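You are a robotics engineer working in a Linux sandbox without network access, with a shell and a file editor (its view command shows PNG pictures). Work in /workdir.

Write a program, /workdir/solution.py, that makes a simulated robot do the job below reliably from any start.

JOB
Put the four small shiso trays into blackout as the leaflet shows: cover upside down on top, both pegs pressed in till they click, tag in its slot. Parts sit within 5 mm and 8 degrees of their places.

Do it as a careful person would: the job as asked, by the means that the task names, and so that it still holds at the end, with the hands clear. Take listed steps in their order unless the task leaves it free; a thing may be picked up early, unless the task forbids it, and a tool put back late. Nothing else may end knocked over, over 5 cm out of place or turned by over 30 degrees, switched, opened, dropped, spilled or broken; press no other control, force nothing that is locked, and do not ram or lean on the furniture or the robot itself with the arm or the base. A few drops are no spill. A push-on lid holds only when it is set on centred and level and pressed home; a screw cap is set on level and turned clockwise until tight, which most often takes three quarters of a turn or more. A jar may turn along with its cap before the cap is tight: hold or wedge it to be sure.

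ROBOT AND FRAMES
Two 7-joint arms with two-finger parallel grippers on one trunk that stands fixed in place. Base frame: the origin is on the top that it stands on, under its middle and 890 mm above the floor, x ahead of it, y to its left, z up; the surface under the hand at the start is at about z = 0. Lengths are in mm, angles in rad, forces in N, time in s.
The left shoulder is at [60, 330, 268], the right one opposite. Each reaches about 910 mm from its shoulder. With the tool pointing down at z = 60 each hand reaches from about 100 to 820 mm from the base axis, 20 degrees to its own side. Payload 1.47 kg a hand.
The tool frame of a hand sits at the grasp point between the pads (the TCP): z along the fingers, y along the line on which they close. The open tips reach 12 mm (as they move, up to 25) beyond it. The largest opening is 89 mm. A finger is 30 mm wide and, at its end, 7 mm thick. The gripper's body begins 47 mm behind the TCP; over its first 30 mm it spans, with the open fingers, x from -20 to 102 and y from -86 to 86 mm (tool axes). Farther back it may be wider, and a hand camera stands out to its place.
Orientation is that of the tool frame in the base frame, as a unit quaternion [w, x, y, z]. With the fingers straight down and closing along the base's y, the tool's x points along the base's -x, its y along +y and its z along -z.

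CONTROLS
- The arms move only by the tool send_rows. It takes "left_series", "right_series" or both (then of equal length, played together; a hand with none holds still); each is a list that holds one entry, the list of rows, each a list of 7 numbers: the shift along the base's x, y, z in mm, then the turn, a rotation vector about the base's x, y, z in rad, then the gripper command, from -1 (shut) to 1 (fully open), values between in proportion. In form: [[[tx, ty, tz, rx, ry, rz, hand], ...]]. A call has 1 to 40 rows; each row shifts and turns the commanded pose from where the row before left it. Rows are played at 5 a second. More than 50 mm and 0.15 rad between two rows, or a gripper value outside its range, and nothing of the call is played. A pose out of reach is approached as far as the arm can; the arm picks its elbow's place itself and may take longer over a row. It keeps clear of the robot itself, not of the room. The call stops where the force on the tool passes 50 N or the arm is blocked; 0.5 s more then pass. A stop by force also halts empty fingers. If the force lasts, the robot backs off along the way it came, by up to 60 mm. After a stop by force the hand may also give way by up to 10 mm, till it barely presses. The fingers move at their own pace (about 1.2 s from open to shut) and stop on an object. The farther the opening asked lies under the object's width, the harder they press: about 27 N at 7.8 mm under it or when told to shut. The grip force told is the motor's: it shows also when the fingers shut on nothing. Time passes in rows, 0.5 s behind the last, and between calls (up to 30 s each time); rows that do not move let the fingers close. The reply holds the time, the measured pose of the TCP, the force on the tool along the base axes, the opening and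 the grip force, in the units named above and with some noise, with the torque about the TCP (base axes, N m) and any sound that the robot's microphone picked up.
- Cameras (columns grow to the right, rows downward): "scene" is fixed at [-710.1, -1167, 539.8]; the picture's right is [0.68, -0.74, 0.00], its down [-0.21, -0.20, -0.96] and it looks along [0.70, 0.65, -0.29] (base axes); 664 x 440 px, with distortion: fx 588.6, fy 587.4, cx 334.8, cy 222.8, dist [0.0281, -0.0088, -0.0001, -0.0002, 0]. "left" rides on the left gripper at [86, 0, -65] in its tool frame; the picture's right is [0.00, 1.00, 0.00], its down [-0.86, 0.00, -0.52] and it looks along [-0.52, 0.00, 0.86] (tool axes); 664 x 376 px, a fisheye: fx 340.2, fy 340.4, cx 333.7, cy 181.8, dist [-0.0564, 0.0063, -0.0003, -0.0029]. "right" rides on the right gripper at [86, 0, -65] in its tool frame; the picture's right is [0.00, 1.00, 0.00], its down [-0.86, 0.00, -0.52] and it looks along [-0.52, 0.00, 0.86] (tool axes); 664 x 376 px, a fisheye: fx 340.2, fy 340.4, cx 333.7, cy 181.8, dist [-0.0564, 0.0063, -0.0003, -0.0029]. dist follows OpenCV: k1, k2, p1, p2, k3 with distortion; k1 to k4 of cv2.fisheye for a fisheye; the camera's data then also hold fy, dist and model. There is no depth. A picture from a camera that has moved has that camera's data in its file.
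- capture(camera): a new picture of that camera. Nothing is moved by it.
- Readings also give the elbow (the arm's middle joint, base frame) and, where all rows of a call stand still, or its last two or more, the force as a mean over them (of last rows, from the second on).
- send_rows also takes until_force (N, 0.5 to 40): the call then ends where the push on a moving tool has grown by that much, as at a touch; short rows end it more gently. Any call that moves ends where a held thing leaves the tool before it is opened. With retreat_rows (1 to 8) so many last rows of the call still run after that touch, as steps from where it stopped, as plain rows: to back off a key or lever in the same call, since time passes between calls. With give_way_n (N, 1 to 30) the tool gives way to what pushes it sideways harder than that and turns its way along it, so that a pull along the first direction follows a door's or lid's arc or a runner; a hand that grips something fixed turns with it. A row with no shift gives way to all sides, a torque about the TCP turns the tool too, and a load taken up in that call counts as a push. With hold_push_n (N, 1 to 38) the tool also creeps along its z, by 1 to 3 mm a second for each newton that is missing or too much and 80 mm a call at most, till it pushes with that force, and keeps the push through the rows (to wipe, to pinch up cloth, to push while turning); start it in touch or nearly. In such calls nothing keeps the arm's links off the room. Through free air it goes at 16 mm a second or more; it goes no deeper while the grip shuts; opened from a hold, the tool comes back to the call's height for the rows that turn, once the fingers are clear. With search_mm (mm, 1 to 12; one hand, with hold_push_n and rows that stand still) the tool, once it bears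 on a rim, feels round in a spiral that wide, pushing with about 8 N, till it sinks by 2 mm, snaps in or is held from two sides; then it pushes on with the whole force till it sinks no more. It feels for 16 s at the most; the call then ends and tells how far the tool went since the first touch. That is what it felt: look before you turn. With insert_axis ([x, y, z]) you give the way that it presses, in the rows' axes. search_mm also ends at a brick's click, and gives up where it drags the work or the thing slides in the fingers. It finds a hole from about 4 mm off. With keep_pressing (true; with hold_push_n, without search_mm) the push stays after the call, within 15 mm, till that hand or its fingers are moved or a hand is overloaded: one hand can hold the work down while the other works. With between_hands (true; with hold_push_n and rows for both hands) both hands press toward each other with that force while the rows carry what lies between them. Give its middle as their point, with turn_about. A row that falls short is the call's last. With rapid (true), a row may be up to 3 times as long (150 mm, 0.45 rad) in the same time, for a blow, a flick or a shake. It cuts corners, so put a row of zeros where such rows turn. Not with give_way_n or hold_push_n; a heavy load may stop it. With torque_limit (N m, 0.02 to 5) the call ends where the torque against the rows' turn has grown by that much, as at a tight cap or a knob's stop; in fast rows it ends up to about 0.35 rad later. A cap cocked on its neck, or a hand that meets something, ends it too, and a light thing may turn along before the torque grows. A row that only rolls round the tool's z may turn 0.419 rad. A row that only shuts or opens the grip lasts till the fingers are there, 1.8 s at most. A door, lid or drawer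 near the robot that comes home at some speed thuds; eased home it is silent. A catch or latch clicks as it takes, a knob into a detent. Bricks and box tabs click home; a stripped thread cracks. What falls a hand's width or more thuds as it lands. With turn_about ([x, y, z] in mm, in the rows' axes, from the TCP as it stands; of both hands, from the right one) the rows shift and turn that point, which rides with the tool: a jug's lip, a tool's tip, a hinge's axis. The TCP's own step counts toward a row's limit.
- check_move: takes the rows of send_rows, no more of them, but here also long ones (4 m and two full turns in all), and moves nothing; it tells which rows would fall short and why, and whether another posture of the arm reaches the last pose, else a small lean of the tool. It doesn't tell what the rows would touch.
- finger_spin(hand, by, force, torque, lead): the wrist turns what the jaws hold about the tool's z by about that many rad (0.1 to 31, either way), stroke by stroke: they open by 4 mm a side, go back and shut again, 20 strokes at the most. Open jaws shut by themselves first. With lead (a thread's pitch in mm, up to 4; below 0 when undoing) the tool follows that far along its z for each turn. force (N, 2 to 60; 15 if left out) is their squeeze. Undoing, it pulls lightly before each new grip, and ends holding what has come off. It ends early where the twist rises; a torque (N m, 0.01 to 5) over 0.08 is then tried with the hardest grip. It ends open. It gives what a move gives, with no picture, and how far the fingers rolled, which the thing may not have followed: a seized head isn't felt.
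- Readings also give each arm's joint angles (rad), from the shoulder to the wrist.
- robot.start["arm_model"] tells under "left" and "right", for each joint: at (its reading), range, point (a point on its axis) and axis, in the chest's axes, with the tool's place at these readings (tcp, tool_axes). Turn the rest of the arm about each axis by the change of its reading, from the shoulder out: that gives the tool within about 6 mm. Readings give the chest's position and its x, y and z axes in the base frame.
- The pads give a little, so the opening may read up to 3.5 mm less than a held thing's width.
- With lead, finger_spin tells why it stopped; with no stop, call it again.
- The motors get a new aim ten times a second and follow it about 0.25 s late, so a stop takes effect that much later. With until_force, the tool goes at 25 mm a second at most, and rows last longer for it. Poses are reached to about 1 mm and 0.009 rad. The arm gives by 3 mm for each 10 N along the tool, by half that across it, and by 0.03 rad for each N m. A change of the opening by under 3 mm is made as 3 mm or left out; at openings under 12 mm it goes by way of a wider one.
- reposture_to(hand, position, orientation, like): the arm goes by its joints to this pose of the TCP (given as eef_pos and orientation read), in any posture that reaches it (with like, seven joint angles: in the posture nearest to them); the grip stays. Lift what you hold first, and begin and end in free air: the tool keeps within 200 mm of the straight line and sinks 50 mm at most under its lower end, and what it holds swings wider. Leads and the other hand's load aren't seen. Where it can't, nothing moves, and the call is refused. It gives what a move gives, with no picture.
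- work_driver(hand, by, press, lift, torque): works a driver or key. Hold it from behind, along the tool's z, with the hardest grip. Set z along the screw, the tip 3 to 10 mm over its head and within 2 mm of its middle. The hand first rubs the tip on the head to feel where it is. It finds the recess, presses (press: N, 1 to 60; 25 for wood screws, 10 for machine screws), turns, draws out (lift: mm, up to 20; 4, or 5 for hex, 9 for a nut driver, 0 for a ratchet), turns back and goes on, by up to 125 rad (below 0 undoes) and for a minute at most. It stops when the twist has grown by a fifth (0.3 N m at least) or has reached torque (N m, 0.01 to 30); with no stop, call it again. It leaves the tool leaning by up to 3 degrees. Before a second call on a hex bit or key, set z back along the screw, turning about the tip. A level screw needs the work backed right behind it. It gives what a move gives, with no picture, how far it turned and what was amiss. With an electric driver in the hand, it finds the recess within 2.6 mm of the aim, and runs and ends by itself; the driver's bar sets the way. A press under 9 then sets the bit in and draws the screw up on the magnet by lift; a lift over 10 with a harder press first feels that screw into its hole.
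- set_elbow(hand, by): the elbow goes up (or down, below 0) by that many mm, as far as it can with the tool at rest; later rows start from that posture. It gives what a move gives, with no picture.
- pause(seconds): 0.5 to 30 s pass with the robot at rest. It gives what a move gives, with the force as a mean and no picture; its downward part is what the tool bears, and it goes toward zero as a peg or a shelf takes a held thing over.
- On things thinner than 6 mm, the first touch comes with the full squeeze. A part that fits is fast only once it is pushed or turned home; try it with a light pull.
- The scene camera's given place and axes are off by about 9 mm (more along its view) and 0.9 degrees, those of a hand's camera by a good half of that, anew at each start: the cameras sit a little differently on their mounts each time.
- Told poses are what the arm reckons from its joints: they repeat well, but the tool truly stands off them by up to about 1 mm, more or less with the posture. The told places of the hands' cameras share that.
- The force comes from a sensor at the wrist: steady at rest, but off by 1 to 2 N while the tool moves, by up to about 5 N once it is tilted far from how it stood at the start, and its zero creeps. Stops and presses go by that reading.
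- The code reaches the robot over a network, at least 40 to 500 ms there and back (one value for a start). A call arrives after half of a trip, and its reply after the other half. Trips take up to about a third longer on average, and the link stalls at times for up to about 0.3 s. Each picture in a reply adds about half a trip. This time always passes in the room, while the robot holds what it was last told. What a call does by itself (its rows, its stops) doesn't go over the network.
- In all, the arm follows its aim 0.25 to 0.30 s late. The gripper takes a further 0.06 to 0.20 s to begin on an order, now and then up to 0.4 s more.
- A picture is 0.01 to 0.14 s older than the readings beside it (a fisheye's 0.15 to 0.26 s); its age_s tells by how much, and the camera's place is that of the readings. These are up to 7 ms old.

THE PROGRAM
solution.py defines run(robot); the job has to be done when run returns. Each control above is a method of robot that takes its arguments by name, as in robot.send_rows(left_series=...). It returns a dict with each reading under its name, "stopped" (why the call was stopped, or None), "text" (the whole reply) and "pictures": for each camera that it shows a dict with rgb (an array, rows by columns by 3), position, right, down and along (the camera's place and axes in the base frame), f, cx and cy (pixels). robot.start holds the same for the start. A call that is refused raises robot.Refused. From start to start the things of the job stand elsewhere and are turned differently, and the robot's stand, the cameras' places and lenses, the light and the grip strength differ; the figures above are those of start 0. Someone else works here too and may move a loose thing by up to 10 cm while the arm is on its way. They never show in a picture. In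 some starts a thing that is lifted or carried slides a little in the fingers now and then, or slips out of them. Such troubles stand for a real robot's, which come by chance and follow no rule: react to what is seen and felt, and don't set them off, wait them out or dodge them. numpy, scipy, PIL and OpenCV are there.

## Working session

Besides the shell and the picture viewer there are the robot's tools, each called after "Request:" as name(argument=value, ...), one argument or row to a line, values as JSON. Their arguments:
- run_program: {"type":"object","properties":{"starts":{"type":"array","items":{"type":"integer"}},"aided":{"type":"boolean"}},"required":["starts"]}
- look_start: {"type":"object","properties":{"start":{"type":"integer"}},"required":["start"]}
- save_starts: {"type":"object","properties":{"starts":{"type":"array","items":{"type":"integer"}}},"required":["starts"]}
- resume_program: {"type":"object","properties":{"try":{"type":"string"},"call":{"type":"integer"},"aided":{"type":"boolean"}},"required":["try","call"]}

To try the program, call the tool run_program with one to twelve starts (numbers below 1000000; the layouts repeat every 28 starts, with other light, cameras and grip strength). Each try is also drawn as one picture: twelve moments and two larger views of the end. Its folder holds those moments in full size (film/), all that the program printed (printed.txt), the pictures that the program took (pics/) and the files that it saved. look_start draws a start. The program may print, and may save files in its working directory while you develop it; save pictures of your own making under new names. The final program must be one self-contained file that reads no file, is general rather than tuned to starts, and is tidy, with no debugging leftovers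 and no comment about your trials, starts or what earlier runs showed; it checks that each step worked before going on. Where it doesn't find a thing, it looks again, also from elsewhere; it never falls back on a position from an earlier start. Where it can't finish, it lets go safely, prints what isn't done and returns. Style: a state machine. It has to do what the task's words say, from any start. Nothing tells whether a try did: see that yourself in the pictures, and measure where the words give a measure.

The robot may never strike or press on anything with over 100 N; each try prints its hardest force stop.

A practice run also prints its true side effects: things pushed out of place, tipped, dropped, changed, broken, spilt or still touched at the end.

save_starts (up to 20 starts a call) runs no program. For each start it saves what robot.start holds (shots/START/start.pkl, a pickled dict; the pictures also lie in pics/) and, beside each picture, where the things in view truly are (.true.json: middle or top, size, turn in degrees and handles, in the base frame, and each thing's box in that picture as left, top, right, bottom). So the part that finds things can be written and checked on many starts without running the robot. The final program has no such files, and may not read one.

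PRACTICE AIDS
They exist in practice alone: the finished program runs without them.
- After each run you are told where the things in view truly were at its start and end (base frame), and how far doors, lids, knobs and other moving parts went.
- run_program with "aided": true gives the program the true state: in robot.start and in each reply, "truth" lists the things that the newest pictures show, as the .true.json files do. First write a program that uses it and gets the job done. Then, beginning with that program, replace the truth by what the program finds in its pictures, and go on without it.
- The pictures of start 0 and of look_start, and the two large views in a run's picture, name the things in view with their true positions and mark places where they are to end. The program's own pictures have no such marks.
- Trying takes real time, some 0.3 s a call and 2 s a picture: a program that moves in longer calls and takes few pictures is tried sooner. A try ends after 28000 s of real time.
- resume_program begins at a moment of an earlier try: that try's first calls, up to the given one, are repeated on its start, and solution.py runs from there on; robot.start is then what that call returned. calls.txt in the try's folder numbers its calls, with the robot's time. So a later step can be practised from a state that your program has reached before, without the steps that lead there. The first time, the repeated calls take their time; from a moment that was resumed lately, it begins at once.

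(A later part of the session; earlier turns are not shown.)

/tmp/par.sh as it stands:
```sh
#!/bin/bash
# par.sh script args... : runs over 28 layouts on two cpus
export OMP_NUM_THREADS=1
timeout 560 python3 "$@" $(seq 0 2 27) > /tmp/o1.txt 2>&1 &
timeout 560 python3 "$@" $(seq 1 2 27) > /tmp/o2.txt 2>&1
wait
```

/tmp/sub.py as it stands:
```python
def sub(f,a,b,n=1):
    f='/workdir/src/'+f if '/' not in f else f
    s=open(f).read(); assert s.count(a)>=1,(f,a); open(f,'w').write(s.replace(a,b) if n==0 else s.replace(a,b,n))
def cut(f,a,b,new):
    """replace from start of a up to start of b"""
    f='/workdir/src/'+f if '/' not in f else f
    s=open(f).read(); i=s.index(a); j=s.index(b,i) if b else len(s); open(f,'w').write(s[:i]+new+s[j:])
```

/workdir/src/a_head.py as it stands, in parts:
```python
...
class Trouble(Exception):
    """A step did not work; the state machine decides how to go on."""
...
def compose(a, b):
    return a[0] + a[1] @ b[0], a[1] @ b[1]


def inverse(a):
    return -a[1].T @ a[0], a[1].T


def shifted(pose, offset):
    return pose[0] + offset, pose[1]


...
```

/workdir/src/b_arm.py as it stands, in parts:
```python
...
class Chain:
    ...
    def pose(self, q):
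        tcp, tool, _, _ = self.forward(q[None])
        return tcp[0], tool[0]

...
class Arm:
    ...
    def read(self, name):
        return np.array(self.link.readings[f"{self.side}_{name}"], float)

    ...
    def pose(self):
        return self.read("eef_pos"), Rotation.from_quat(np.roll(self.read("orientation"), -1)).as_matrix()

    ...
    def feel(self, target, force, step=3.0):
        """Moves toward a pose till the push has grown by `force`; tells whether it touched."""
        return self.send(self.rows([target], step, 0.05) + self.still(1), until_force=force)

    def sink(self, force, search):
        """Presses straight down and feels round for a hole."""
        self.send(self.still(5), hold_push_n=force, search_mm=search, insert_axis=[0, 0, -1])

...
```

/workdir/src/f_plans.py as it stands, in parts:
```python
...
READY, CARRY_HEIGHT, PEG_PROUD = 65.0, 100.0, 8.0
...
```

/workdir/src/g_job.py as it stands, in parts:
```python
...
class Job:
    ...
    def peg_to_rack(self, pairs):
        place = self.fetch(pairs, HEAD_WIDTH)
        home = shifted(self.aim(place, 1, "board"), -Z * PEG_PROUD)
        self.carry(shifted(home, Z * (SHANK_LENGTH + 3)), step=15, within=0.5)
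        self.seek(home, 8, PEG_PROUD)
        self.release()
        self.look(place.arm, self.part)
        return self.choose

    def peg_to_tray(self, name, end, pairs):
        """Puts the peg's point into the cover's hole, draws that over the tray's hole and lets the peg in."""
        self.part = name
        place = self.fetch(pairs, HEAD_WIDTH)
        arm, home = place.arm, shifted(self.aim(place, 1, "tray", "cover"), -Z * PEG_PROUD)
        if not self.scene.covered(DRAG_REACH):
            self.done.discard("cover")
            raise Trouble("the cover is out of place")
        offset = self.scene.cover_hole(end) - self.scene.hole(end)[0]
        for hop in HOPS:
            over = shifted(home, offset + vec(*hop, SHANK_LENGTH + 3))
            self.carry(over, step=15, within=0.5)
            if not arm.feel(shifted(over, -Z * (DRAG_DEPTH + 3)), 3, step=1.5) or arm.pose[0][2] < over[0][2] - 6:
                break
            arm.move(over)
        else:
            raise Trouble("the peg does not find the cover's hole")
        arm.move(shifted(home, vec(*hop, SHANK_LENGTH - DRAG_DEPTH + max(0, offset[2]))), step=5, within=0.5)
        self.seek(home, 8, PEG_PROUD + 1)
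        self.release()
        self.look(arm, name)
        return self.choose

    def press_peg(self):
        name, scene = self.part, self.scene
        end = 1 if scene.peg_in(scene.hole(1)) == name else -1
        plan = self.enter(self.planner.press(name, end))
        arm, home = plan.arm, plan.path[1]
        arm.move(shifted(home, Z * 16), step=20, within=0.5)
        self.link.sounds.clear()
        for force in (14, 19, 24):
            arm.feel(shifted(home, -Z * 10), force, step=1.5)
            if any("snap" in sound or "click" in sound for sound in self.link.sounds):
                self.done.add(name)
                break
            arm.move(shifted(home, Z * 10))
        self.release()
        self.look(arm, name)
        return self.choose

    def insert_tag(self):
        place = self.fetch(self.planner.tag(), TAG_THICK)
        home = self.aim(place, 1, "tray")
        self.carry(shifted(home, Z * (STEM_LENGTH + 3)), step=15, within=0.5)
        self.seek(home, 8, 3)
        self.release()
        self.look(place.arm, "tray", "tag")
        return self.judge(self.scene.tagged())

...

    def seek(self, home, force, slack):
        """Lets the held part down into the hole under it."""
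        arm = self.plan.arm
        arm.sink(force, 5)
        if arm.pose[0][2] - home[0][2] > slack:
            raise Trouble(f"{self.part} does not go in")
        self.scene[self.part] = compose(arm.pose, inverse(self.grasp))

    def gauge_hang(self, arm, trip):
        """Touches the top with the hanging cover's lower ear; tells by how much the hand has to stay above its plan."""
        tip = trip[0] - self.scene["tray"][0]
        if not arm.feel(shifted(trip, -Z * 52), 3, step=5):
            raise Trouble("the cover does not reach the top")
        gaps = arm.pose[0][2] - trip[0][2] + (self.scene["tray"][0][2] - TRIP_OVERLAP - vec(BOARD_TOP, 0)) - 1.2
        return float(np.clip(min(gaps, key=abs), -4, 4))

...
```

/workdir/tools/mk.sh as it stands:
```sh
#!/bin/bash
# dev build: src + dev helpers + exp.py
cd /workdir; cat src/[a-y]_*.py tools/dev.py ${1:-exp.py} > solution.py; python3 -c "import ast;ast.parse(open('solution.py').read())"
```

Request:
run_program(
  starts=[11],
  aided=true,
)

```text
start 11: the program crashed; ended at 190 s after 113 calls; force stops 0; side effects: none; picture: runs/028_start11/film.png
truly, at the start (base frame, mm): square watering tray middle [331.0, -180.0, 28.0], turned -90.0 degrees; small shiso tray middle [285.0, 195.0, 40.0], turned -91.0 degrees; small shiso tray middle [423.0, 55.0, 40.0], turned 0.0 degrees; small shiso tray middle [285.0, 55.0, 40.0], turned 91.0 degrees; small shiso tray middle [422.0, 270.0, 38.0], turned 14.0 degrees; square cover tray middle [298.0, -580.0, 28.0], turned -70.0 degrees; crop tag middle [187.0, 200.0, 37.0], turned -90.0 degrees; rim peg middle [187.0, 115.0, 29.0], turned -90.0 degrees; rim peg middle [187.0, 55.0, 29.0], turned -90.0 degrees; misting bottle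 trigger middle [269.0, 358.0, 184.0], turned to -0.0 degrees (shut 0.0, open 20.0); tray work board middle [325.0, -200.0, 17.0], turned -90.0 degrees; blackout leaflet middle [604.0, -219.0, 133.0], turned -90.0 degrees; misting bottle middle [239.0, 363.0, 114.0], turned 170.0 degrees
truly, at the end (base frame, mm): square watering tray middle [331.0, -180.0, 28.0], turned -90.0 degrees; small shiso tray middle [395.0, -125.0, 46.0], turned -90.0 degrees; small shiso tray middle [285.0, -124.0, 46.0], turned 0.0 degrees; small shiso tray middle [395.0, -234.0, 46.0], turned 90.0 degrees; small shiso tray middle [286.0, -234.0, 46.0], turned 0.0 degrees; square cover tray middle [298.0, -580.0, 28.0], turned -70.0 degrees; crop tag middle [187.0, 200.0, 37.0], turned -90.0 degrees; rim peg middle [187.0, 115.0, 29.0], turned -90.0 degrees; rim peg middle [187.0, 55.0, 29.0], turned -90.0 degrees
truly, parts that move: misting bottle trigger turns from 0 (shut) to 20 (open) degrees: -0 at the start, -0 to -0 on the way, -0 at the end
 [0. 0. 0.]
   see 13 pink [396.0, -236.0, 130.0] 90.0 0 change [ 0.9  -0.8  -0.83]
      send_rows right {'until_force': 3} 162.1 [394.1, -232.9, 87.9] F [0.1, 0.0, 0.3] w 17.6 ['stopped in row 9 (right hand): TOUCH']
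   see 14 tray [331.0, -180.0, 28.0] -90.0 0 change [0. 0. 0.]
   see 14 pink [395.0, -234.0, 46.0] 90.0 0 change [ -1.   2. -84.]
== check_pots pots 167.0
   plan right 0.2 tilt 25 args [2.36, 0.44]
   see 15 tray [331.0, -180.0, 28.0] -90.0 0 change [0. 0. 0.]
   see 15 orange [285.0, -124.0, 46.0] 0.0 0 change [-0.2  1.2  0.5]
   see 15 blue [286.0, -234.0, 46.0] 0.0 0 change [0.8 0.8 0.5]
   see 15 purple [395.0, -125.0, 46.0] -90.0 0 change [0.2 0.2 0.5]
   see 15 pink [395.0, -234.0, 46.0] 90.0 0 change [0. 0. 0.]
== lay_cover cover 175.0
Traceback (most recent call last):
  File "solution.py", line 1426, in run
    traced(Job(robot)).run()
    ~~~~~~~~~~~~~~~~~~~~~~^^
  File "solution.py", line 1016, in run
    state = state()
  File "solution.py", line 1414, in g
    r=f(*a,**k)
  File "solution.py", line 1074, in lay_cover
    plan = self.enter(plans)
  File "solution.py", line 1421, in enter
    p=oe(plans); print('   plan',p.arm.side,round(p.cost,1),'tilt',round(np.arccos(min(1,-p.path[min(1,len(p.path)-1)][1][2,2]))/DEG),'args',[np.round(a,2).tolist() for a in getattr(p.choice,'arguments',())][:8]); return p
                                                                                                                                              ~~~~~~~~^^^^^
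numpy._core._exceptions._UFuncOutputCastingError: Cannot cast ufunc 'multiply' output from dtype('float64') to dtype('bool') with casting rule 'same_kind'
```

```bash
cd /workdir && python3 - <<'E'
exec(open('/tmp/sub.py').read())
f='/workdir/tools/truth_eyes.py'
sub(f,"np.round(a,2).tolist()","np.round(np.array(a,float),2).tolist()")
E
tools/mk.sh tools/truth_eyes.py
```

```text
(no output)
```

Request:
run_program(
  starts=[11],
  aided=true,
)

```text
start 11: the program ran to its end; ended at 458 s after 251 calls; force stops 0; side effects: none; picture: runs/029_start11/film.png
truly, at the start (base frame, mm): square watering tray middle [331.0, -180.0, 28.0], turned -90.0 degrees; small shiso tray middle [285.0, 195.0, 40.0], turned -91.0 degrees; small shiso tray middle [423.0, 55.0, 40.0], turned 0.0 degrees; small shiso tray middle [285.0, 55.0, 40.0], turned 91.0 degrees; small shiso tray middle [422.0, 270.0, 38.0], turned 14.0 degrees; square cover tray middle [298.0, -580.0, 28.0], turned -70.0 degrees; crop tag middle [187.0, 200.0, 37.0], turned -90.0 degrees; rim peg middle [187.0, 115.0, 29.0], turned -90.0 degrees; rim peg middle [187.0, 55.0, 29.0], turned -90.0 degrees; misting bottle trigger middle [269.0, 358.0, 184.0], turned to -0.0 degrees (shut 0.0, open 20.0); tray work board middle [325.0, -200.0, 17.0], turned -90.0 degrees; blackout leaflet middle [604.0, -219.0, 133.0], turned -90.0 degrees; misting bottle middle [239.0, 363.0, 114.0], turned 170.0 degrees
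truly, at the end (base frame, mm): square watering tray middle [331.0, -183.0, 28.0], turned -91.0 degrees; square cover tray middle [340.0, -183.0, 68.0], turned 89.0 degrees; crop tag middle [209.0, -181.0, 51.0], turned 89.0 degrees; rim peg middle [343.0, -49.0, 54.0], turned -90.0 degrees; rim peg middle [336.0, -317.0, 54.0], turned -93.0 degrees
truly, parts that move: misting bottle trigger turns from 0 (shut) to 20 (open) degrees: -0 at the start, -0 to -0 on the way, -0 at the end
4] F [0.0, 0.3, 0.1] w 25.9 []
   plan right 0.3 tilt 0 args [1.0, 0.0]
   see 23 tray [332.0, -180.0, 28.0] -90.0 0 change [1. 0. 0.]
   see 23 cover [341.0, -180.0, 68.0] 90.0 180 change [ 8. -1.  0.]
   see 23 peg 1 [341.0, -45.0, 127.0] -90.0 0 change [ 0.52  0.42 -0.03]
      send_rows right {'until_force': 3} 348.8 [339.9, -46.1, 95.0] F [0.0, 0.2, 0.1] w 17.6 ['stopped in row 7 (right hand): TOUCH']
== seek peg 1 351.4 [340.38 -46.52  81.4 ]
      send_rows right {'hold_push_n': 8} 354.2 [340.6, -46.4, 86.6] F [-0.1, 0.4, 0.5] w 17.6 ['the right tool went since the first touch: [0.4, -0.2, -6.0]', 'stopped in row 5 (right hand): it sank and bears again, or is held from two sides; the commanded pose is now the measured one']
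   see 24 peg 1 [340.0, -46.0, 60.0] -90.0 1 change [-0.95 -0.32  0.8 ]
== press_peg peg 1 358.7
   plan right 0.1 tilt 0 args [0.0, 0.0, -1.0]
      send_rows right {'until_force': 14} 371.7 [342.5, -45.6, 101.1] F [0.9, 0.4, 1.6] w 0.0 ['stopped in row 16 (right hand): TOUCH']
      send_rows right {'until_force': 19} 376.2 [344.1, -45.0, 101.0] F [0.0, -0.3, 1.5] w 0.0 ['stopped in row 12 (right hand): TOUCH']
      send_rows right {'until_force': 24} 381.2 [341.8, -44.8, 95.4] F [-4.8, -3.9, 19.3] w 0.0 ['heard: snap']
   see 25 peg 1 [341.0, -45.0, 54.0] -89.0 0 change [ 1.  1. -6.]
== insert_tag tag 386.9
   plan right 0.7 tilt 20 args [2.0, 0.0]
   see 26 tag [187.0, 200.0, 37.0] -90.0 0 change [0. 0. 0.]
      send_rows right {'until_force': 5} 401.4 [186.7, 195.6, 77.2] F [-0.3, 0.5, 0.5] w 14.1 []
   plan right 1.1 tilt 20 args [2.0, 3.14]
   see 27 tray [332.0, -179.0, 28.0] -90.0 0 change [0. 1. 0.]
   see 27 tag [210.0, -179.0, 108.0] 90.0 1 change [ 0.63  0.31 -7.74]
== seek tag 416.0 [ 209.4 -175.1   99.1]
      send_rows right {'hold_push_n': 8} 434.9 [211.0, -169.9, 96.7] F [-5.3, 2.9, 7.6] w 3.2 ['the right tool went since the first touch: [1.3, 4.5, -2.2]']
   see 28 tray [331.0, -183.0, 28.0] -91.0 0 change [-1.   -4.16  0.  ]
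   see 28 tag [209.0, -181.0, 51.0] 89.0 0 change [-2.65 -7.51  2.92]
== check_all all 441.8
   plan right 0.2 tilt 25 args [4.71, 0.44]
   see 29 tray [331.0, -183.0, 28.0] -91.0 0 change [0. 0. 0.]
   see 29 cover [340.0, -183.0, 68.0] 89.0 180 change [-1. -3.  0.]
   see 29 tag [209.0, -181.0, 51.0] 89.0 0 change [0. 0. 0.]
   see 29 peg 1 [343.0, -49.0, 54.0] -90.0 0 change [ 2. -4.  0.]
   see 29 peg 2 [336.0, -317.0, 54.0] -93.0 0 change [-5. -3.  0.]
The blackout set is complete.
```

```bash
cd /workdir && sed -n '/lay_cover/,$p' runs/029_start11/printed.txt | cut -c1-260 | head -50
```

```text
== lay_cover cover 177.4
   plan right 2.8 tilt 55 args [1.0, 0.09, 0.0, 0.96, -1.0, 0.0, 0.0, 0.0]
   see 16 cover [298.0, -580.0, 28.0] -70.0 0 change [0. 0. 0.]
      send_rows right {'until_force': 5} 198.4 [347.6, -715.7, 59.4] F [-0.3, 0.5, 0.1] w 39.7 []
== gauge_hang cover 212.1
      send_rows right {'until_force': 3} 214.6 [340.5, -310.5, 305.2] F [0.2, 0.2, -1.6] w 25.6 ['stopped in row 9 (right hand): TOUCH']
    hang 0.21523761797145657
      send_rows right {'until_force': 4} 225.4 [340.2, -40.2, 72.7] F [-0.8, 0.4, 0.7] w 25.6 ['stopped in row 7 (right hand): TOUCH']
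   plan left 0.3 tilt 25 args [4.71, 0.44]
   see 17 tray [331.0, -180.0, 28.0] -90.0 0 change [0. 0. 0.]
   see 17 cover [333.0, -179.0, 68.0] 87.0 180 change [-6.83  1.17 -4.44]
== place_peg peg 1 241.4
== peg_to_tray peg 1 241.4
   plan right 0.7 tilt 0 args [0.0, 0.0]
   see 18 peg 2 [187.0, 55.0, 29.0] -90.0 0 change [0. 0. 0.]
      send_rows right {'until_force': 5} 265.3 [186.9, 55.1, 56.3] F [-0.1, 0.3, 0.1] w 25.9 []
   plan right 0.7 tilt 0 args [0.0, 0.0]
   see 19 tray [331.0, -180.0, 28.0] -90.0 0 change [0. 0. 0.]
   see 19 cover [333.0, -179.0, 68.0] 87.0 180 change [0. 0. 0.]
   see 19 peg 2 [342.0, -314.0, 127.0] -90.0 0 change [ 0.88 -0.5   0.07]
      send_rows right {'until_force': 3} 280.8 [325.0, -312.6, 94.6] F [0.0, 0.2, -0.1] w 17.6 []
== seek peg 2 283.9 [ 339.12 -313.5    81.6 ]
      send_rows right {'hold_push_n': 8} 286.6 [339.7, -313.0, 86.4] F [0.4, 0.1, 0.8] w 17.6 ['the right tool went since the first touch: [0.2, 0.4, -6.3]', 'stopped in row 5 (right hand): it sank and bears again, or is held from two sides; the commanded pose
   see 20 peg 2 [340.0, -314.0, 59.0] -91.0 0 change [-0.49 -0.33  0.2 ]
== press_peg peg 2 291.3
   plan right 0.4 tilt 0 args [-0.52, 0.0, 1.0]
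      send_rows right {'until_force': 14} 304.9 [341.4, -314.2, 101.0] F [-0.7, -0.8, 2.6] w 0.0 ['stopped in row 15 (right hand): TOUCH']
      send_rows right {'until_force': 19} 309.2 [343.5, -314.5, 100.9] F [-0.5, 0.0, 2.6] w 0.0 ['stopped in row 11 (right hand): TOUCH']
      send_rows right {'until_force': 24} 314.2 [340.0, -313.9, 95.6] F [-0.9, 0.2, 1.9] w 0.0 ['heard: snap', 'stopped in row 14 (right hand): TOUCH']
   see 21 peg 2 [341.0, -314.0, 54.0] -92.0 0 change [ 1.  0. -5.]
== place_peg peg 1 318.4
== peg_to_tray peg 1 318.4
   plan right 0.6 tilt 0 args [1.0, 3.14]
   see 22 peg 1 [187.0, 115.0, 29.0] -90.0 0 change [0. 0. 0.]
      send_rows right {'until_force': 5} 335.2 [186.8, 114.4, 56.4] F [0.0, 0.3, 0.1] w 25.9 []
   plan right 0.3 tilt 0 args [1.0, 0.0]
   see 23 tray [332.0, -180.0, 28.0] -90.0 0 change [1. 0. 0.]
   see 23 cover [341.0, -180.0, 68.0] 90.0 180 change [ 8. -1.  0.]
   see 23 peg 1 [341.0, -45.0, 127.0] -90.0 0 change [ 0.52  0.42 -0.03]
      send_rows right {'until_force': 3} 348.8 [339.9, -46.1, 95.0] F [0.0, 0.2, 0.1] w 17.6 ['stopped in row 7 (right hand): TOUCH']
== seek peg 1 351.4 [340.38 -46.52  81.4 ]
      send_rows right {'hold_push_n': 8} 354.2 [340.6, -46.4, 86.6] F [-0.1, 0.4, 0.5] w 17.6 ['the right tool went since the first touch: [0.4, -0.2, -6.0]', 'stopped in row 5 (right hand): it sank and bears again, or is held from two sides; the commanded pos
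   see 24 peg 1 [340.0, -46.0, 60.0] -90.0 1 change [-0.95 -0.32  0.8 ]
== press_peg peg 1 358.7
   plan right 0.1 tilt 0 args [0.0, 0.0, -1.0]
      send_rows right {'until_force': 14} 371.7 [342.5, -45.6, 101.1] F [0.9, 0.4, 1.6] w 0.0 ['stopped in row 16 (right hand): TOUCH']
      send_rows right {'until_force': 19} 376.2 [344.1, -45.0, 101.0] F [0.0, -0.3, 1.5] w 0.0 ['stopped in row 12 (right hand): TOUCH']
      send_rows right {'until_force': 24} 381.2 [341.8, -44.8, 95.4] F [-4.8, -3.9, 19.3] w 0.0 ['heard: snap']
   see 25 peg 1 [341.0, -45.0, 54.0] -89.0 0 change [ 1.  1. -6.]
== insert_tag tag 386.9
```

View /workdir/runs/029_start11/film.png

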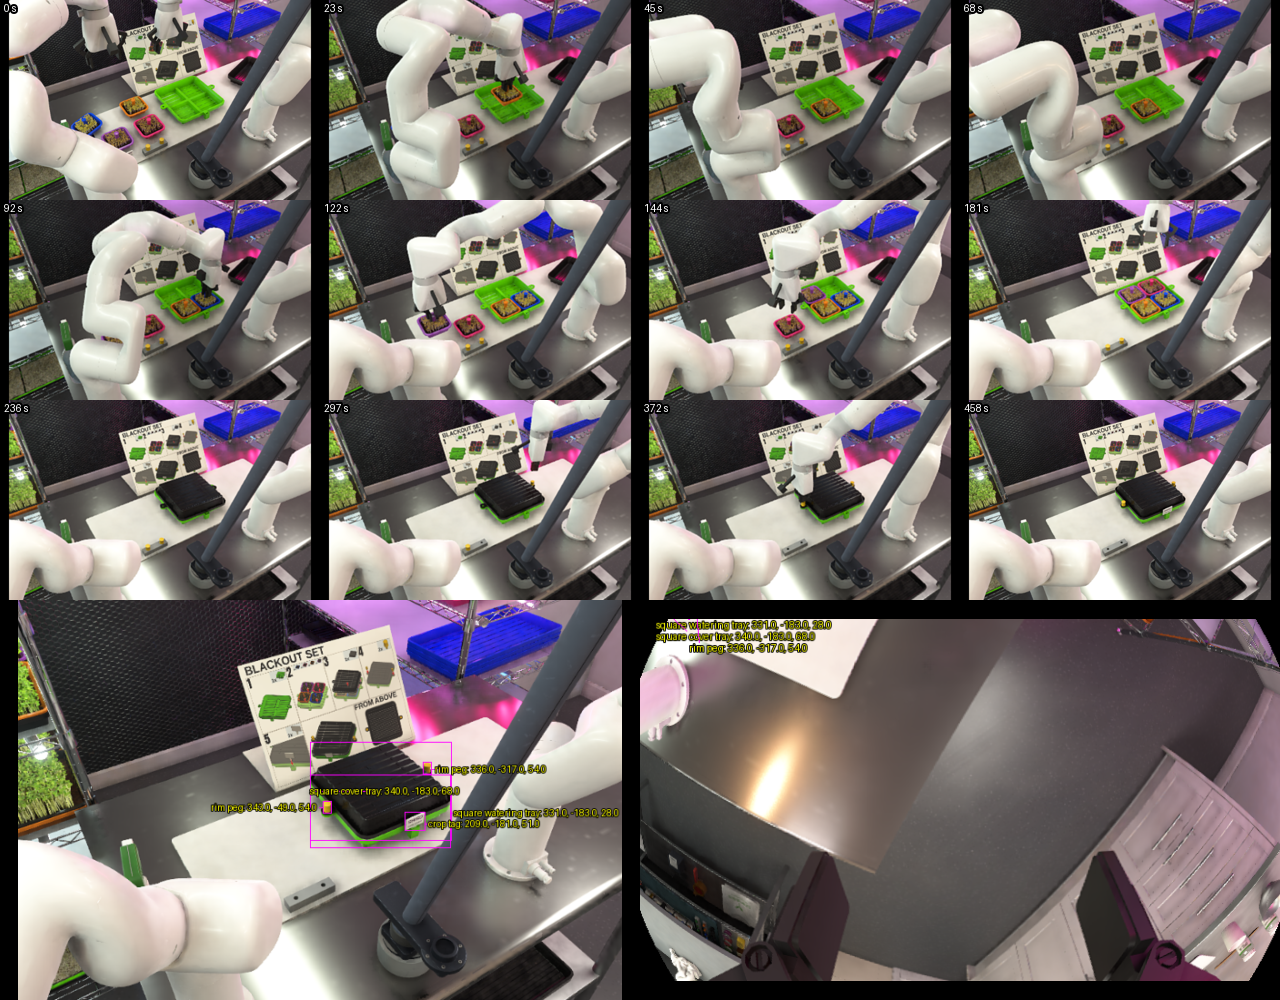

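```bash
cd /workdir && python3 - <<'E'
exec(open('/tmp/sub.py').read())
cut('g_job.py','    def seek(','    def gauge_hang','''    def seek(self, goal):
        """Lets the held part down into the hole under it, and feels round for the hole if it bears on the rim."""
        arm = self.plan.arm
        arm.feel(shifted(goal, -Z * 2), 4, step=1.5)
        if arm.pose[0][2] > goal[0][2] + 2.5:
            arm.sink(8, 5)
        if arm.pose[0][2] > goal[0][2] + 3:
            raise Trouble(f"{self.part} does not go in")
        self.scene[self.part] = compose(arm.pose, inverse(self.grasp))

''')
sub('g_job.py','self.seek(home, 8, PEG_PROUD)','self.seek(shifted(home, Z * 2))')
sub('g_job.py','self.seek(home, 8, PEG_PROUD + 1)','self.seek(shifted(home, Z * 6))')
sub('g_job.py','self.seek(home, 8, 3)','self.seek(home)')
sub('g_job.py','for force in (14, 19, 24):','for force in (24, 27):')
sub('g_job.py','arm.feel(shifted(home, -Z * 10), force, step=1.5)','arm.feel(shifted(home, -Z * 14), force, step=1.5)')
E
tools/mk.sh tools/truth_eyes.py
```

```text
(no output)
```

Request:
run_program(
  starts=[0,8,17,13],
  aided=true,
)

```text
start 0: the program ran to its end; ended at 538 s after 428 calls; force stops 0; side effects: dark tag is still touched; dark tag does not stay where it was left; picture: runs/030_start0/film.png
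truly, at the start (base frame, mm): square watering tray middle [326.0, -191.0, 28.0], turned -90.0 degrees; small shiso tray middle [280.0, 184.0, 40.0], turned -91.0 degrees; small shiso tray middle [418.0, 44.0, 40.0], turned 0.0 degrees; small shiso tray middle [280.0, 44.0, 40.0], turned 91.0 degrees; small shiso tray middle [479.0, 182.0, 40.0], turned 108.0 degrees; square cover tray middle [295.0, -588.0, 28.0], turned -157.0 degrees; crop tag middle [182.0, 189.0, 37.0], turned -90.0 degrees; rim peg middle [185.0, -7.0, 17.0], turned 174.0 degrees; rim peg middle [209.0, 110.0, 17.0], turned -83.0 degrees; misting bottle trigger middle [269.0, 358.0, 184.0], turned to -0.0 degrees (shut 0.0, open 20.0); tray work board middle [319.0, -211.0, 17.0], turned -90.0 degrees; misting bottle middle [239.0, 363.0, 114.0], turned 170.0 degrees; blackout leaflet middle [595.0, -203.0, 133.0], turned -91.0 degrees
truly, at the end (base frame, mm): square watering tray middle [323.0, -192.0, 28.0], turned -91.0 degrees; square cover tray middle [332.0, -192.0, 68.0], turned 89.0 degrees; crop tag middle [581.0, 120.0, 333.0], turned -132.0 degrees; rim peg middle [335.0, -58.0, 54.0], turned 106.0 degrees; rim peg middle [328.0, -326.0, 54.0], turned -60.0 degrees; misting bottle trigger middle [269.0, 358.0, 184.0], turned to -0.0 degrees (shut 0.0, open 20.0); blackout leaflet middle [595.0, -203.0, 133.0], turned -91.0 degrees
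truly, parts that move: misting bottle trigger turns from 0 (shut) to 20 (open) degrees: -0 at the start, -0 to -0 on the way, -0 at the end
': 8} 452.0 [328.3, -348.3, 76.2] F [4.5, -0.3, 5.0] w 17.1 ['the right tool went since the first touch: [-3.2, -0.6, -3.2]']
   see 31 peg 2 [328.0, -326.0, 60.0] -60.0 0 change [-0.17  0.39  2.24]
== press_peg peg 2 456.8
   plan right 0.6 tilt 0 args [1.57, 0.0, -1.0]
      send_rows right {'until_force': 24} 470.6 [332.4, -326.0, 96.3] F [-0.1, -0.3, 1.8] w 0.0 ['heard: snap', 'stopped in row 20 (right hand): TOUCH']
   see 32 peg 2 [328.0, -326.0, 54.0] -60.0 0 change [ 0.  0. -6.]
== insert_tag tag 474.8
   plan left 1.2 tilt 0 args [0.0, 0.0]
   see 33 tag [182.0, 190.0, 37.0] -90.0 0 change [0. 1. 0.]
      send_rows left {'until_force': 5} 495.9 [181.8, 189.6, 74.7] F [0.4, 0.4, 0.5] w 13.6 []
insert_tag: Unreachable: no clear way for tag
== recover tag 503.8
recover: Unreachable: no clear way for tag
== recover tag 506.9
recover: Unreachable: no clear way for tag
== recover tag 509.6
recover: Unreachable: no clear way for tag
== recover tag 509.6
recover: Unreachable: no clear way for tag
== recover tag 509.6
recover: Unreachable: no clear way for tag
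== recover tag 509.6
recover: Unreachable: no clear way for tag
== recover tag 509.6
recover: Unreachable: no clear way for tag
== recover tag 509.6
recover: Unreachable: no clear way for tag
== recover tag 509.6
recover: Unreachable: no clear way for tag
== recover tag 509.6
recover: Unreachable: no clear way for tag
== recover tag 509.6
recover: Unreachable: no clear way for tag
== recover tag 509.6
recover: Unreachable: no clear way for tag
== recover tag 509.6
recover: Unreachable: no clear way for tag
== recover tag 509.6
recover: Unreachable: no clear way for tag
== recover tag 509.6
recover: Unreachable: no clear way for tag
== recover tag 509.6
recover: Unreachable: no clear way for tag
== recover tag 509.6
recover: Unreachable: no clear way for tag
== recover tag 509.6
recover: Unreachable: no clear way for tag
== recover tag 509.6
recover: Unreachable: no clear way for tag
== recover tag 509.6
recover: Unreachable: no clear way for tag
== recover tag 509.6
recover: Unreachable: no clear way for tag
== recover tag 509.6
recover: Unreachable: no clear way for tag
== recover tag 532.8
recover: Unreachable: no clear way for tag
== recover tag 532.8
recover: Unreachable: no clear way for tag
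== recover tag 532.8
recover: Unreachable: no clear way for tag
== recover tag 532.8
recover: Unreachable: no clear way for tag
== recover tag 532.8
recover: Unreachable: no clear way for tag
Not done: tag

start 8: the program ran to its end; ended at 686 s after 359 calls; force stops 0; side effects: none; picture: runs/030_start8/film.png
truly, at the start (base frame, mm): square watering tray middle [324.0, -214.0, 28.0], turned -90.0 degrees; small shiso tray middle [314.0, 197.0, 40.0], turned -88.0 degrees; small shiso tray middle [415.0, 21.0, 40.0], turned 0.0 degrees; small shiso tray middle [277.0, 21.0, 40.0], turned 91.0 degrees; small shiso tray middle [467.0, 221.0, 40.0], turned 92.0 degrees; square cover tray middle [318.0, -603.0, 28.0], turned -75.0 degrees; crop tag middle [179.0, 166.0, 37.0], turned -90.0 degrees; rim peg middle [208.0, 42.0, 17.0], turned -177.0 degrees; rim peg middle [191.0, -12.0, 17.0], turned -62.0 degrees; misting bottle trigger middle [269.0, 358.0, 184.0], turned to -0.0 degrees (shut 0.0, open 20.0); misting bottle middle [239.0, 363.0, 114.0], turned 170.0 degrees; tray work board middle [318.0, -234.0, 17.0], turned -90.0 degrees; blackout leaflet middle [597.0, -290.0, 133.0], turned -89.0 degrees
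truly, at the end (base frame, mm): square watering tray middle [324.0, -212.0, 28.0], turned -90.0 degrees; small shiso tray middle [388.0, -156.0, 46.0], turned -90.0 degrees; small shiso tray middle [278.0, -157.0, 46.0], turned 0.0 degrees; small shiso tray middle [388.0, -266.0, 46.0], turned 90.0 degrees; small shiso tray middle [279.0, -268.0, 46.0], turned 90.0 degrees; square cover tray middle [333.0, -212.0, 68.0], turned 90.0 degrees; crop tag middle [202.0, -213.0, 51.0], turned -89.0 degrees; rim peg middle [334.0, -346.0, 54.0], turned -78.0 degrees; rim peg middle [332.0, -78.0, 54.0], turned 100.0 degrees
truly, parts that move: misting bottle trigger turns from 0 (shut) to 20 (open) degrees: -0 at the start, -0 to -0 on the way, -0 at the end
to_tray peg 2 542.4
   plan right 2.1 tilt 45 args [3.0, 0.0]
   see 33 peg 2 [269.0, 6.0, 17.0] 1.0 90 change [0. 0. 0.]
      send_rows right {'until_force': 5} 563.9 [268.8, 26.2, 37.7] F [0.8, 0.7, 0.5] w 25.5 []
   plan right 0.5 tilt 45 args [3.0, 0.0]
   see 34 tray [323.0, -210.0, 28.0] -90.0 0 change [-1.  4.  0.]
   see 34 cover [330.0, -211.0, 68.0] 91.0 180 change [-14.   2.   0.]
   see 34 peg 2 [333.0, -80.0, 127.0] 100.0 1 change [ 0.73 -0.49  0.2 ]
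      send_rows right {'until_force': 3} 583.4 [327.0, -55.4, 86.9] F [0.7, 0.9, 0.7] w 17.6 []
== seek peg 2 586.2 [331.27 -54.3   79.99]
      send_rows right {'until_force': 4} 588.5 [331.4, -53.3, 80.7] F [0.8, 0.8, 1.3] w 17.6 ['stopped in row 8 (right hand): TOUCH']
   see 35 peg 2 [332.0, -76.0, 61.0] 99.0 3 change [-0.02 -0.97  0.26]
== press_peg peg 2 593.4
   plan right 0.2 tilt 0 args [-1.05, 0.0, -1.0]
      send_rows right {'until_force': 24} 606.9 [336.3, -72.7, 101.8] F [-0.4, -0.5, 2.9] w 0.0 ['stopped in row 19 (right hand): TOUCH']
      send_rows right {'until_force': 27} 612.5 [333.2, -72.2, 94.7] F [-6.6, -1.6, 22.4] w 0.0 ['heard: snap']
   see 36 peg 2 [333.0, -76.0, 54.0] 99.0 0 change [ 1.  0. -7.]
== insert_tag tag 618.4
   plan right 1.0 tilt 20 args [3.0, 3.14]
   see 37 tag [179.0, 166.0, 37.0] -90.0 0 change [0. 0. 0.]
      send_rows right {'until_force': 5} 631.1 [179.1, 170.3, 78.1] F [0.4, 0.7, 0.4] w 14.1 []
   plan right 1.2 tilt 20 args [3.0, 3.14]
   see 38 tray [324.0, -210.0, 28.0] -90.0 0 change [1. 0. 0.]
   see 38 tag [201.0, -210.0, 115.0] -90.0 1 change [-0.04  0.27 -0.16]
== seek tag 645.3 [ 201.7 -205.6   91.6]
      send_rows right {'until_force': 4} 647.1 [202.5, -205.3, 113.6] F [0.4, 0.9, 0.7] w 2.9 ['stopped in row 5 (right hand): TOUCH']
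      send_rows right {'hold_push_n': 8} 667.1 [202.3, -208.7, 91.1] F [-1.5, 2.8, 5.4] w 2.9 ['the right tool went since the first touch: [-0.2, -3.9, -0.7]']
   see 39 tray [324.0, -212.0, 28.0] -90.0 0 change [ 0. -2.  0.]
   see 39 tag [202.0, -213.0, 51.0] -89.0 0 change [-0.64 -0.16  1.02]
== check_all all 672.4
   plan right 0.3 tilt 25 args [1.57, 0.44]
   see 40 tray [324.0, -212.0, 28.0] -90.0 0 change [0. 0. 0.]
   see 40 cover [333.0, -212.0, 68.0] 90.0 180 change [ 3. -1.  0.]
   see 40 tag [202.0, -213.0, 51.0] -89.0 0 change [0. 0. 0.]
   see 40 peg 1 [334.0, -346.0, 54.0] -78.0 0 change [ 3. -1.  0.]
   see 40 peg 2 [332.0, -78.0, 54.0] 100.0 0 change [-1. -2.  0.]
The blackout set is complete.

start 17: the program ran to its end; ended at 577 s after 339 calls; force stops 0; side effects: none; picture: runs/030_start17/film.png
truly, at the start (base frame, mm): square watering tray middle [286.0, 259.0, 28.0], turned 1.0 degrees; small shiso tray middle [282.0, 624.0, 40.0], turned -92.0 degrees; small shiso tray middle [416.0, 480.0, 40.0], turned -1.0 degrees; small shiso tray middle [278.0, 484.0, 40.0], turned 90.0 degrees; small shiso tray middle [440.0, 721.0, 36.0], turned 10.0 degrees; square cover tray middle [244.0, -68.0, 28.0], turned -6.0 degrees; crop tag middle [184.0, 631.0, 37.0], turned -91.0 degrees; rim peg middle [172.0, 584.0, 17.0], turned -125.0 degrees; rim peg middle [118.0, 475.0, 9.0], turned -114.0 degrees; blackout leaflet middle [597.0, 260.0, 133.0], turned -89.0 degrees; misting bottle middle [239.0, 763.0, 114.0], turned 170.0 degrees; tray work board middle [312.0, 228.0, 17.0], turned -91.0 degrees
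truly, at the end (base frame, mm): square watering tray middle [287.0, 259.0, 28.0], turned 1.0 degrees; square cover tray middle [287.0, 268.0, 68.0], turned -179.0 degrees; crop tag middle [289.0, 137.0, 51.0], turned 2.0 degrees; rim peg middle [421.0, 270.0, 54.0], turned 70.0 degrees; rim peg middle [153.0, 265.0, 54.0], turned 103.0 degrees; misting bottle middle [239.0, 763.0, 114.0], turned 170.0 degrees
truly, parts that move: misting bottle trigger turns from 0 (shut) to 20 (open) degrees: -0 at the start, -0 to -0 on the way, -0 at the end
 {'until_force': 5} 436.7 [338.0, 38.7, 34.9] F [0.0, 0.0, 0.1] w 26.3 []
   plan left 0.9 tilt 0 args [0.0, 0.0]
      send_rows left {'until_force': 3} 449.5 [329.1, -12.0, 34.4] F [0.2, 0.4, 0.6] w 17.6 ['stopped in row 9 (left hand): TOUCH']
   see 30 peg 1 [336.0, -12.0, 17.0] 91.0 90 change [-1.81  0.49  0.  ]
== place_peg peg 1 454.0
== peg_to_tray peg 1 454.0
   plan left 1.7 tilt 58 args [1.0, 0.0]
   see 31 peg 1 [336.0, -12.0, 17.0] 91.0 90 change [0. 0. 0.]
      send_rows left {'until_force': 5} 471.8 [311.9, -12.4, 35.9] F [0.9, -1.9, 3.2] w 26.3 []
   plan left 1.3 tilt 32 args [1.0, 1.05]
   see 32 tray [286.0, 259.0, 28.0] 1.0 0 change [0. 0. 0.]
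   see 32 cover [287.0, 269.0, 68.0] -179.0 180 change [ 1. 25. -2.]
   see 32 peg 1 [420.0, 270.0, 127.0] 70.0 1 change [ 0.21 -0.03  0.3 ]
      send_rows left {'until_force': 3} 488.2 [430.1, 287.9, 91.4] F [-0.4, 0.6, -1.2] w 17.6 []
== seek peg 1 490.9 [428.76 286.96  83.6 ]
      send_rows left {'until_force': 4} 493.3 [428.7, 286.6, 83.5] F [0.7, 1.4, -0.9] w 17.6 ['stopped in row 8 (left hand): TOUCH']
   see 33 peg 1 [420.0, 270.0, 60.0] 70.0 1 change [0.16 0.11 0.07]
== press_peg peg 1 497.6
   plan left 0.2 tilt 0 args [0.52, 0.0, -1.0]
      send_rows left {'until_force': 24} 511.8 [424.4, 269.4, 94.3] F [-2.6, 1.1, 23.1] w 0.0 ['heard: snap']
   see 34 peg 1 [421.0, 270.0, 54.0] 70.0 0 change [ 1.  0. -6.]
== insert_tag tag 517.2
   plan left 0.5 tilt 0 args [1.0, 0.0]
   see 35 tag [184.0, 631.0, 37.0] -91.0 0 change [0. 0. 0.]
      send_rows left {'until_force': 5} 534.1 [184.0, 631.1, 73.6] F [0.2, 0.2, 0.3] w 14.0 []
   plan left 0.6 tilt 0 args [1.0, 0.0]
   see 36 tray [287.0, 259.0, 28.0] 1.0 0 change [1. 0. 0.]
   see 36 tag [289.0, 137.0, 116.0] 1.0 0 change [ 0.37 -0.38  0.61]
== seek tag 551.1 [288.63 137.42  87.1 ]
      send_rows left {'until_force': 4} 555.5 [288.9, 136.9, 88.0] F [0.0, 0.2, 0.4] w 2.9 ['stopped in row 18 (left hand): TOUCH']
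   see 37 tray [287.0, 259.0, 28.0] 1.0 0 change [0. 0. 0.]
   see 37 tag [289.0, 137.0, 51.0] 2.0 0 change [-0.53  0.49 -0.4 ]
== check_all all 559.7
   plan left 0.3 tilt 25 args [1.57, 0.44]
   see 38 tray [287.0, 259.0, 28.0] 1.0 0 change [0. 0. 0.]
   see 38 cover [287.0, 268.0, 68.0] -179.0 180 change [ 0. -1.  0.]
   see 38 tag [289.0, 137.0, 51.0] 2.0 0 change [0. 0. 0.]
   see 38 peg 1 [421.0, 270.0, 54.0] 70.0 0 change [0. 0. 0.]
   see 38 peg 2 [153.0, 265.0, 54.0] 103.0 0 change [1. 0. 0.]
The blackout set is complete.

start 13: the program ran to its end; ended at 841 s after 389 calls; force stops 0; side effects: none; picture: runs/030_start13/film.png
truly, at the start (base frame, mm): square watering tray middle [292.0, -189.0, 28.0], turned 9.0 degrees; small shiso tray middle [285.0, 195.0, 40.0], turned -91.0 degrees; small shiso tray middle [423.0, 55.0, 40.0], turned 0.0 degrees; small shiso tray middle [285.0, 55.0, 40.0], turned 91.0 degrees; small shiso tray middle [475.0, 245.0, 40.0], turned -166.0 degrees; square cover tray middle [342.0, -604.0, 28.0], turned 15.0 degrees; crop tag middle [187.0, 200.0, 37.0], turned -90.0 degrees; rim peg middle [187.0, 115.0, 29.0], turned -90.0 degrees; rim peg middle [186.0, -4.0, 17.0], turned -171.0 degrees; misting bottle trigger middle [269.0, 358.0, 184.0], turned to -0.0 degrees (shut 0.0, open 20.0); misting bottle middle [239.0, 363.0, 114.0], turned 170.0 degrees; blackout leaflet middle [595.0, -200.0, 133.0], turned -90.0 degrees; tray work board middle [325.0, -200.0, 17.0], turned -90.0 degrees
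truly, at the end (base frame, mm): square watering tray middle [287.0, -187.0, 28.0], turned 9.0 degrees; square cover tray middle [286.0, -178.0, 68.0], turned -171.0 degrees; crop tag middle [307.0, -308.0, 51.0], turned -171.0 degrees; rim peg middle [418.0, -157.0, 54.0], turned -161.0 degrees; rim peg middle [154.0, -200.0, 54.0], turned 143.0 degrees
truly, parts that move: misting bottle trigger turns from 0 (shut) to 20 (open) degrees: -0 at the start, -0 to -0 on the way, -0 at the end
w 5 (right hand): TOUCH']
      send_rows right {'hold_push_n': 8} 691.3 [138.3, -189.2, 77.8] F [5.2, 8.3, 8.1] w 17.6 ['the right tool went since the first touch: [6.2, -4.6, -4.4]']
   see 38 peg 2 [154.0, -201.0, 59.0] 160.0 1 change [-2.21  0.42  2.71]
== place_peg peg 2 698.7
== peg_to_tray peg 2 698.7
   plan left 1.2 tilt 1 args [0.0, 1.05]
   see 39 peg 2 [154.0, -201.0, 59.0] 160.0 1 change [0. 0. 0.]
      send_rows left {'until_force': 5} 720.4 [153.7, -200.5, 86.8] F [0.8, 0.1, -0.6] w 26.0 []
   plan left 0.6 tilt 0 args [0.0, 0.0]
   see 40 tray [288.0, -187.0, 28.0] 9.0 0 change [ 3.84 -1.02  0.  ]
   see 40 cover [287.0, -179.0, 68.0] -171.0 180 change [ 4. -3.  0.]
   see 40 peg 2 [151.0, -196.0, 127.0] 142.0 1 change [ 0.05 -0.14  0.17]
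      send_rows left {'until_force': 3} 739.0 [154.5, -200.4, 94.2] F [1.8, -0.2, 0.8] w 17.2 []
== seek peg 2 742.2 [ 154.19 -198.83   87.5 ]
      send_rows left {'until_force': 4} 744.8 [154.1, -198.9, 87.2] F [0.0, -1.1, 4.7] w 17.2 []
   see 41 peg 2 [154.0, -199.0, 60.0] 143.0 1 change [-0.05  0.2   0.3 ]
== press_peg peg 2 751.1
   plan left 0.2 tilt 0 args [0.0, 0.0, 1.0]
      send_rows left {'until_force': 24} 765.9 [154.4, -199.9, 96.6] F [0.4, 0.2, -0.4] w 0.0 ['heard: snap', 'stopped in row 19 (left hand): TOUCH']
   see 42 peg 2 [154.0, -200.0, 54.0] 143.0 0 change [ 0. -1. -6.]
== insert_tag tag 771.1
   plan right 0.8 tilt 0 args [1.0, 3.14]
   see 43 tag [187.0, 200.0, 37.0] -90.0 0 change [0. 0. 0.]
      send_rows right {'until_force': 5} 797.2 [187.6, 199.6, 74.3] F [0.4, -0.3, 0.5] w 14.0 []
   plan right 1.6 tilt 0 args [1.0, 0.0]
   see 44 tray [287.0, -187.0, 28.0] 9.0 0 change [-1.  0.  0.]
   see 44 tag [308.0, -307.0, 115.0] -171.0 1 change [ 0.23  0.23 -0.59]
== seek tag 810.1 [ 305.89 -308.     88.3 ]
      send_rows right {'until_force': 4} 815.1 [306.5, -308.3, 88.5] F [0.4, -0.1, 0.9] w 2.8 ['stopped in row 20 (right hand): TOUCH']
   see 45 tray [287.0, -187.0, 28.0] 9.0 0 change [0. 0. 0.]
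   see 45 tag [307.0, -308.0, 51.0] -171.0 0 change [ 0.29 -0.08  0.3 ]
== check_all all 820.4
   plan left 0.3 tilt 25 args [4.71, 0.44]
   see 46 tray [287.0, -187.0, 28.0] 9.0 0 change [0. 0. 0.]
   see 46 cover [286.0, -178.0, 68.0] -171.0 180 change [-1.  1.  0.]
   see 46 tag [307.0, -308.0, 51.0] -171.0 0 change [0. 0. 0.]
   see 46 peg 1 [418.0, -157.0, 54.0] -161.0 0 change [2. 2. 0.]
   see 46 peg 2 [154.0, -200.0, 54.0] 143.0 0 change [0. 0. 0.]
The blackout set is complete.
```

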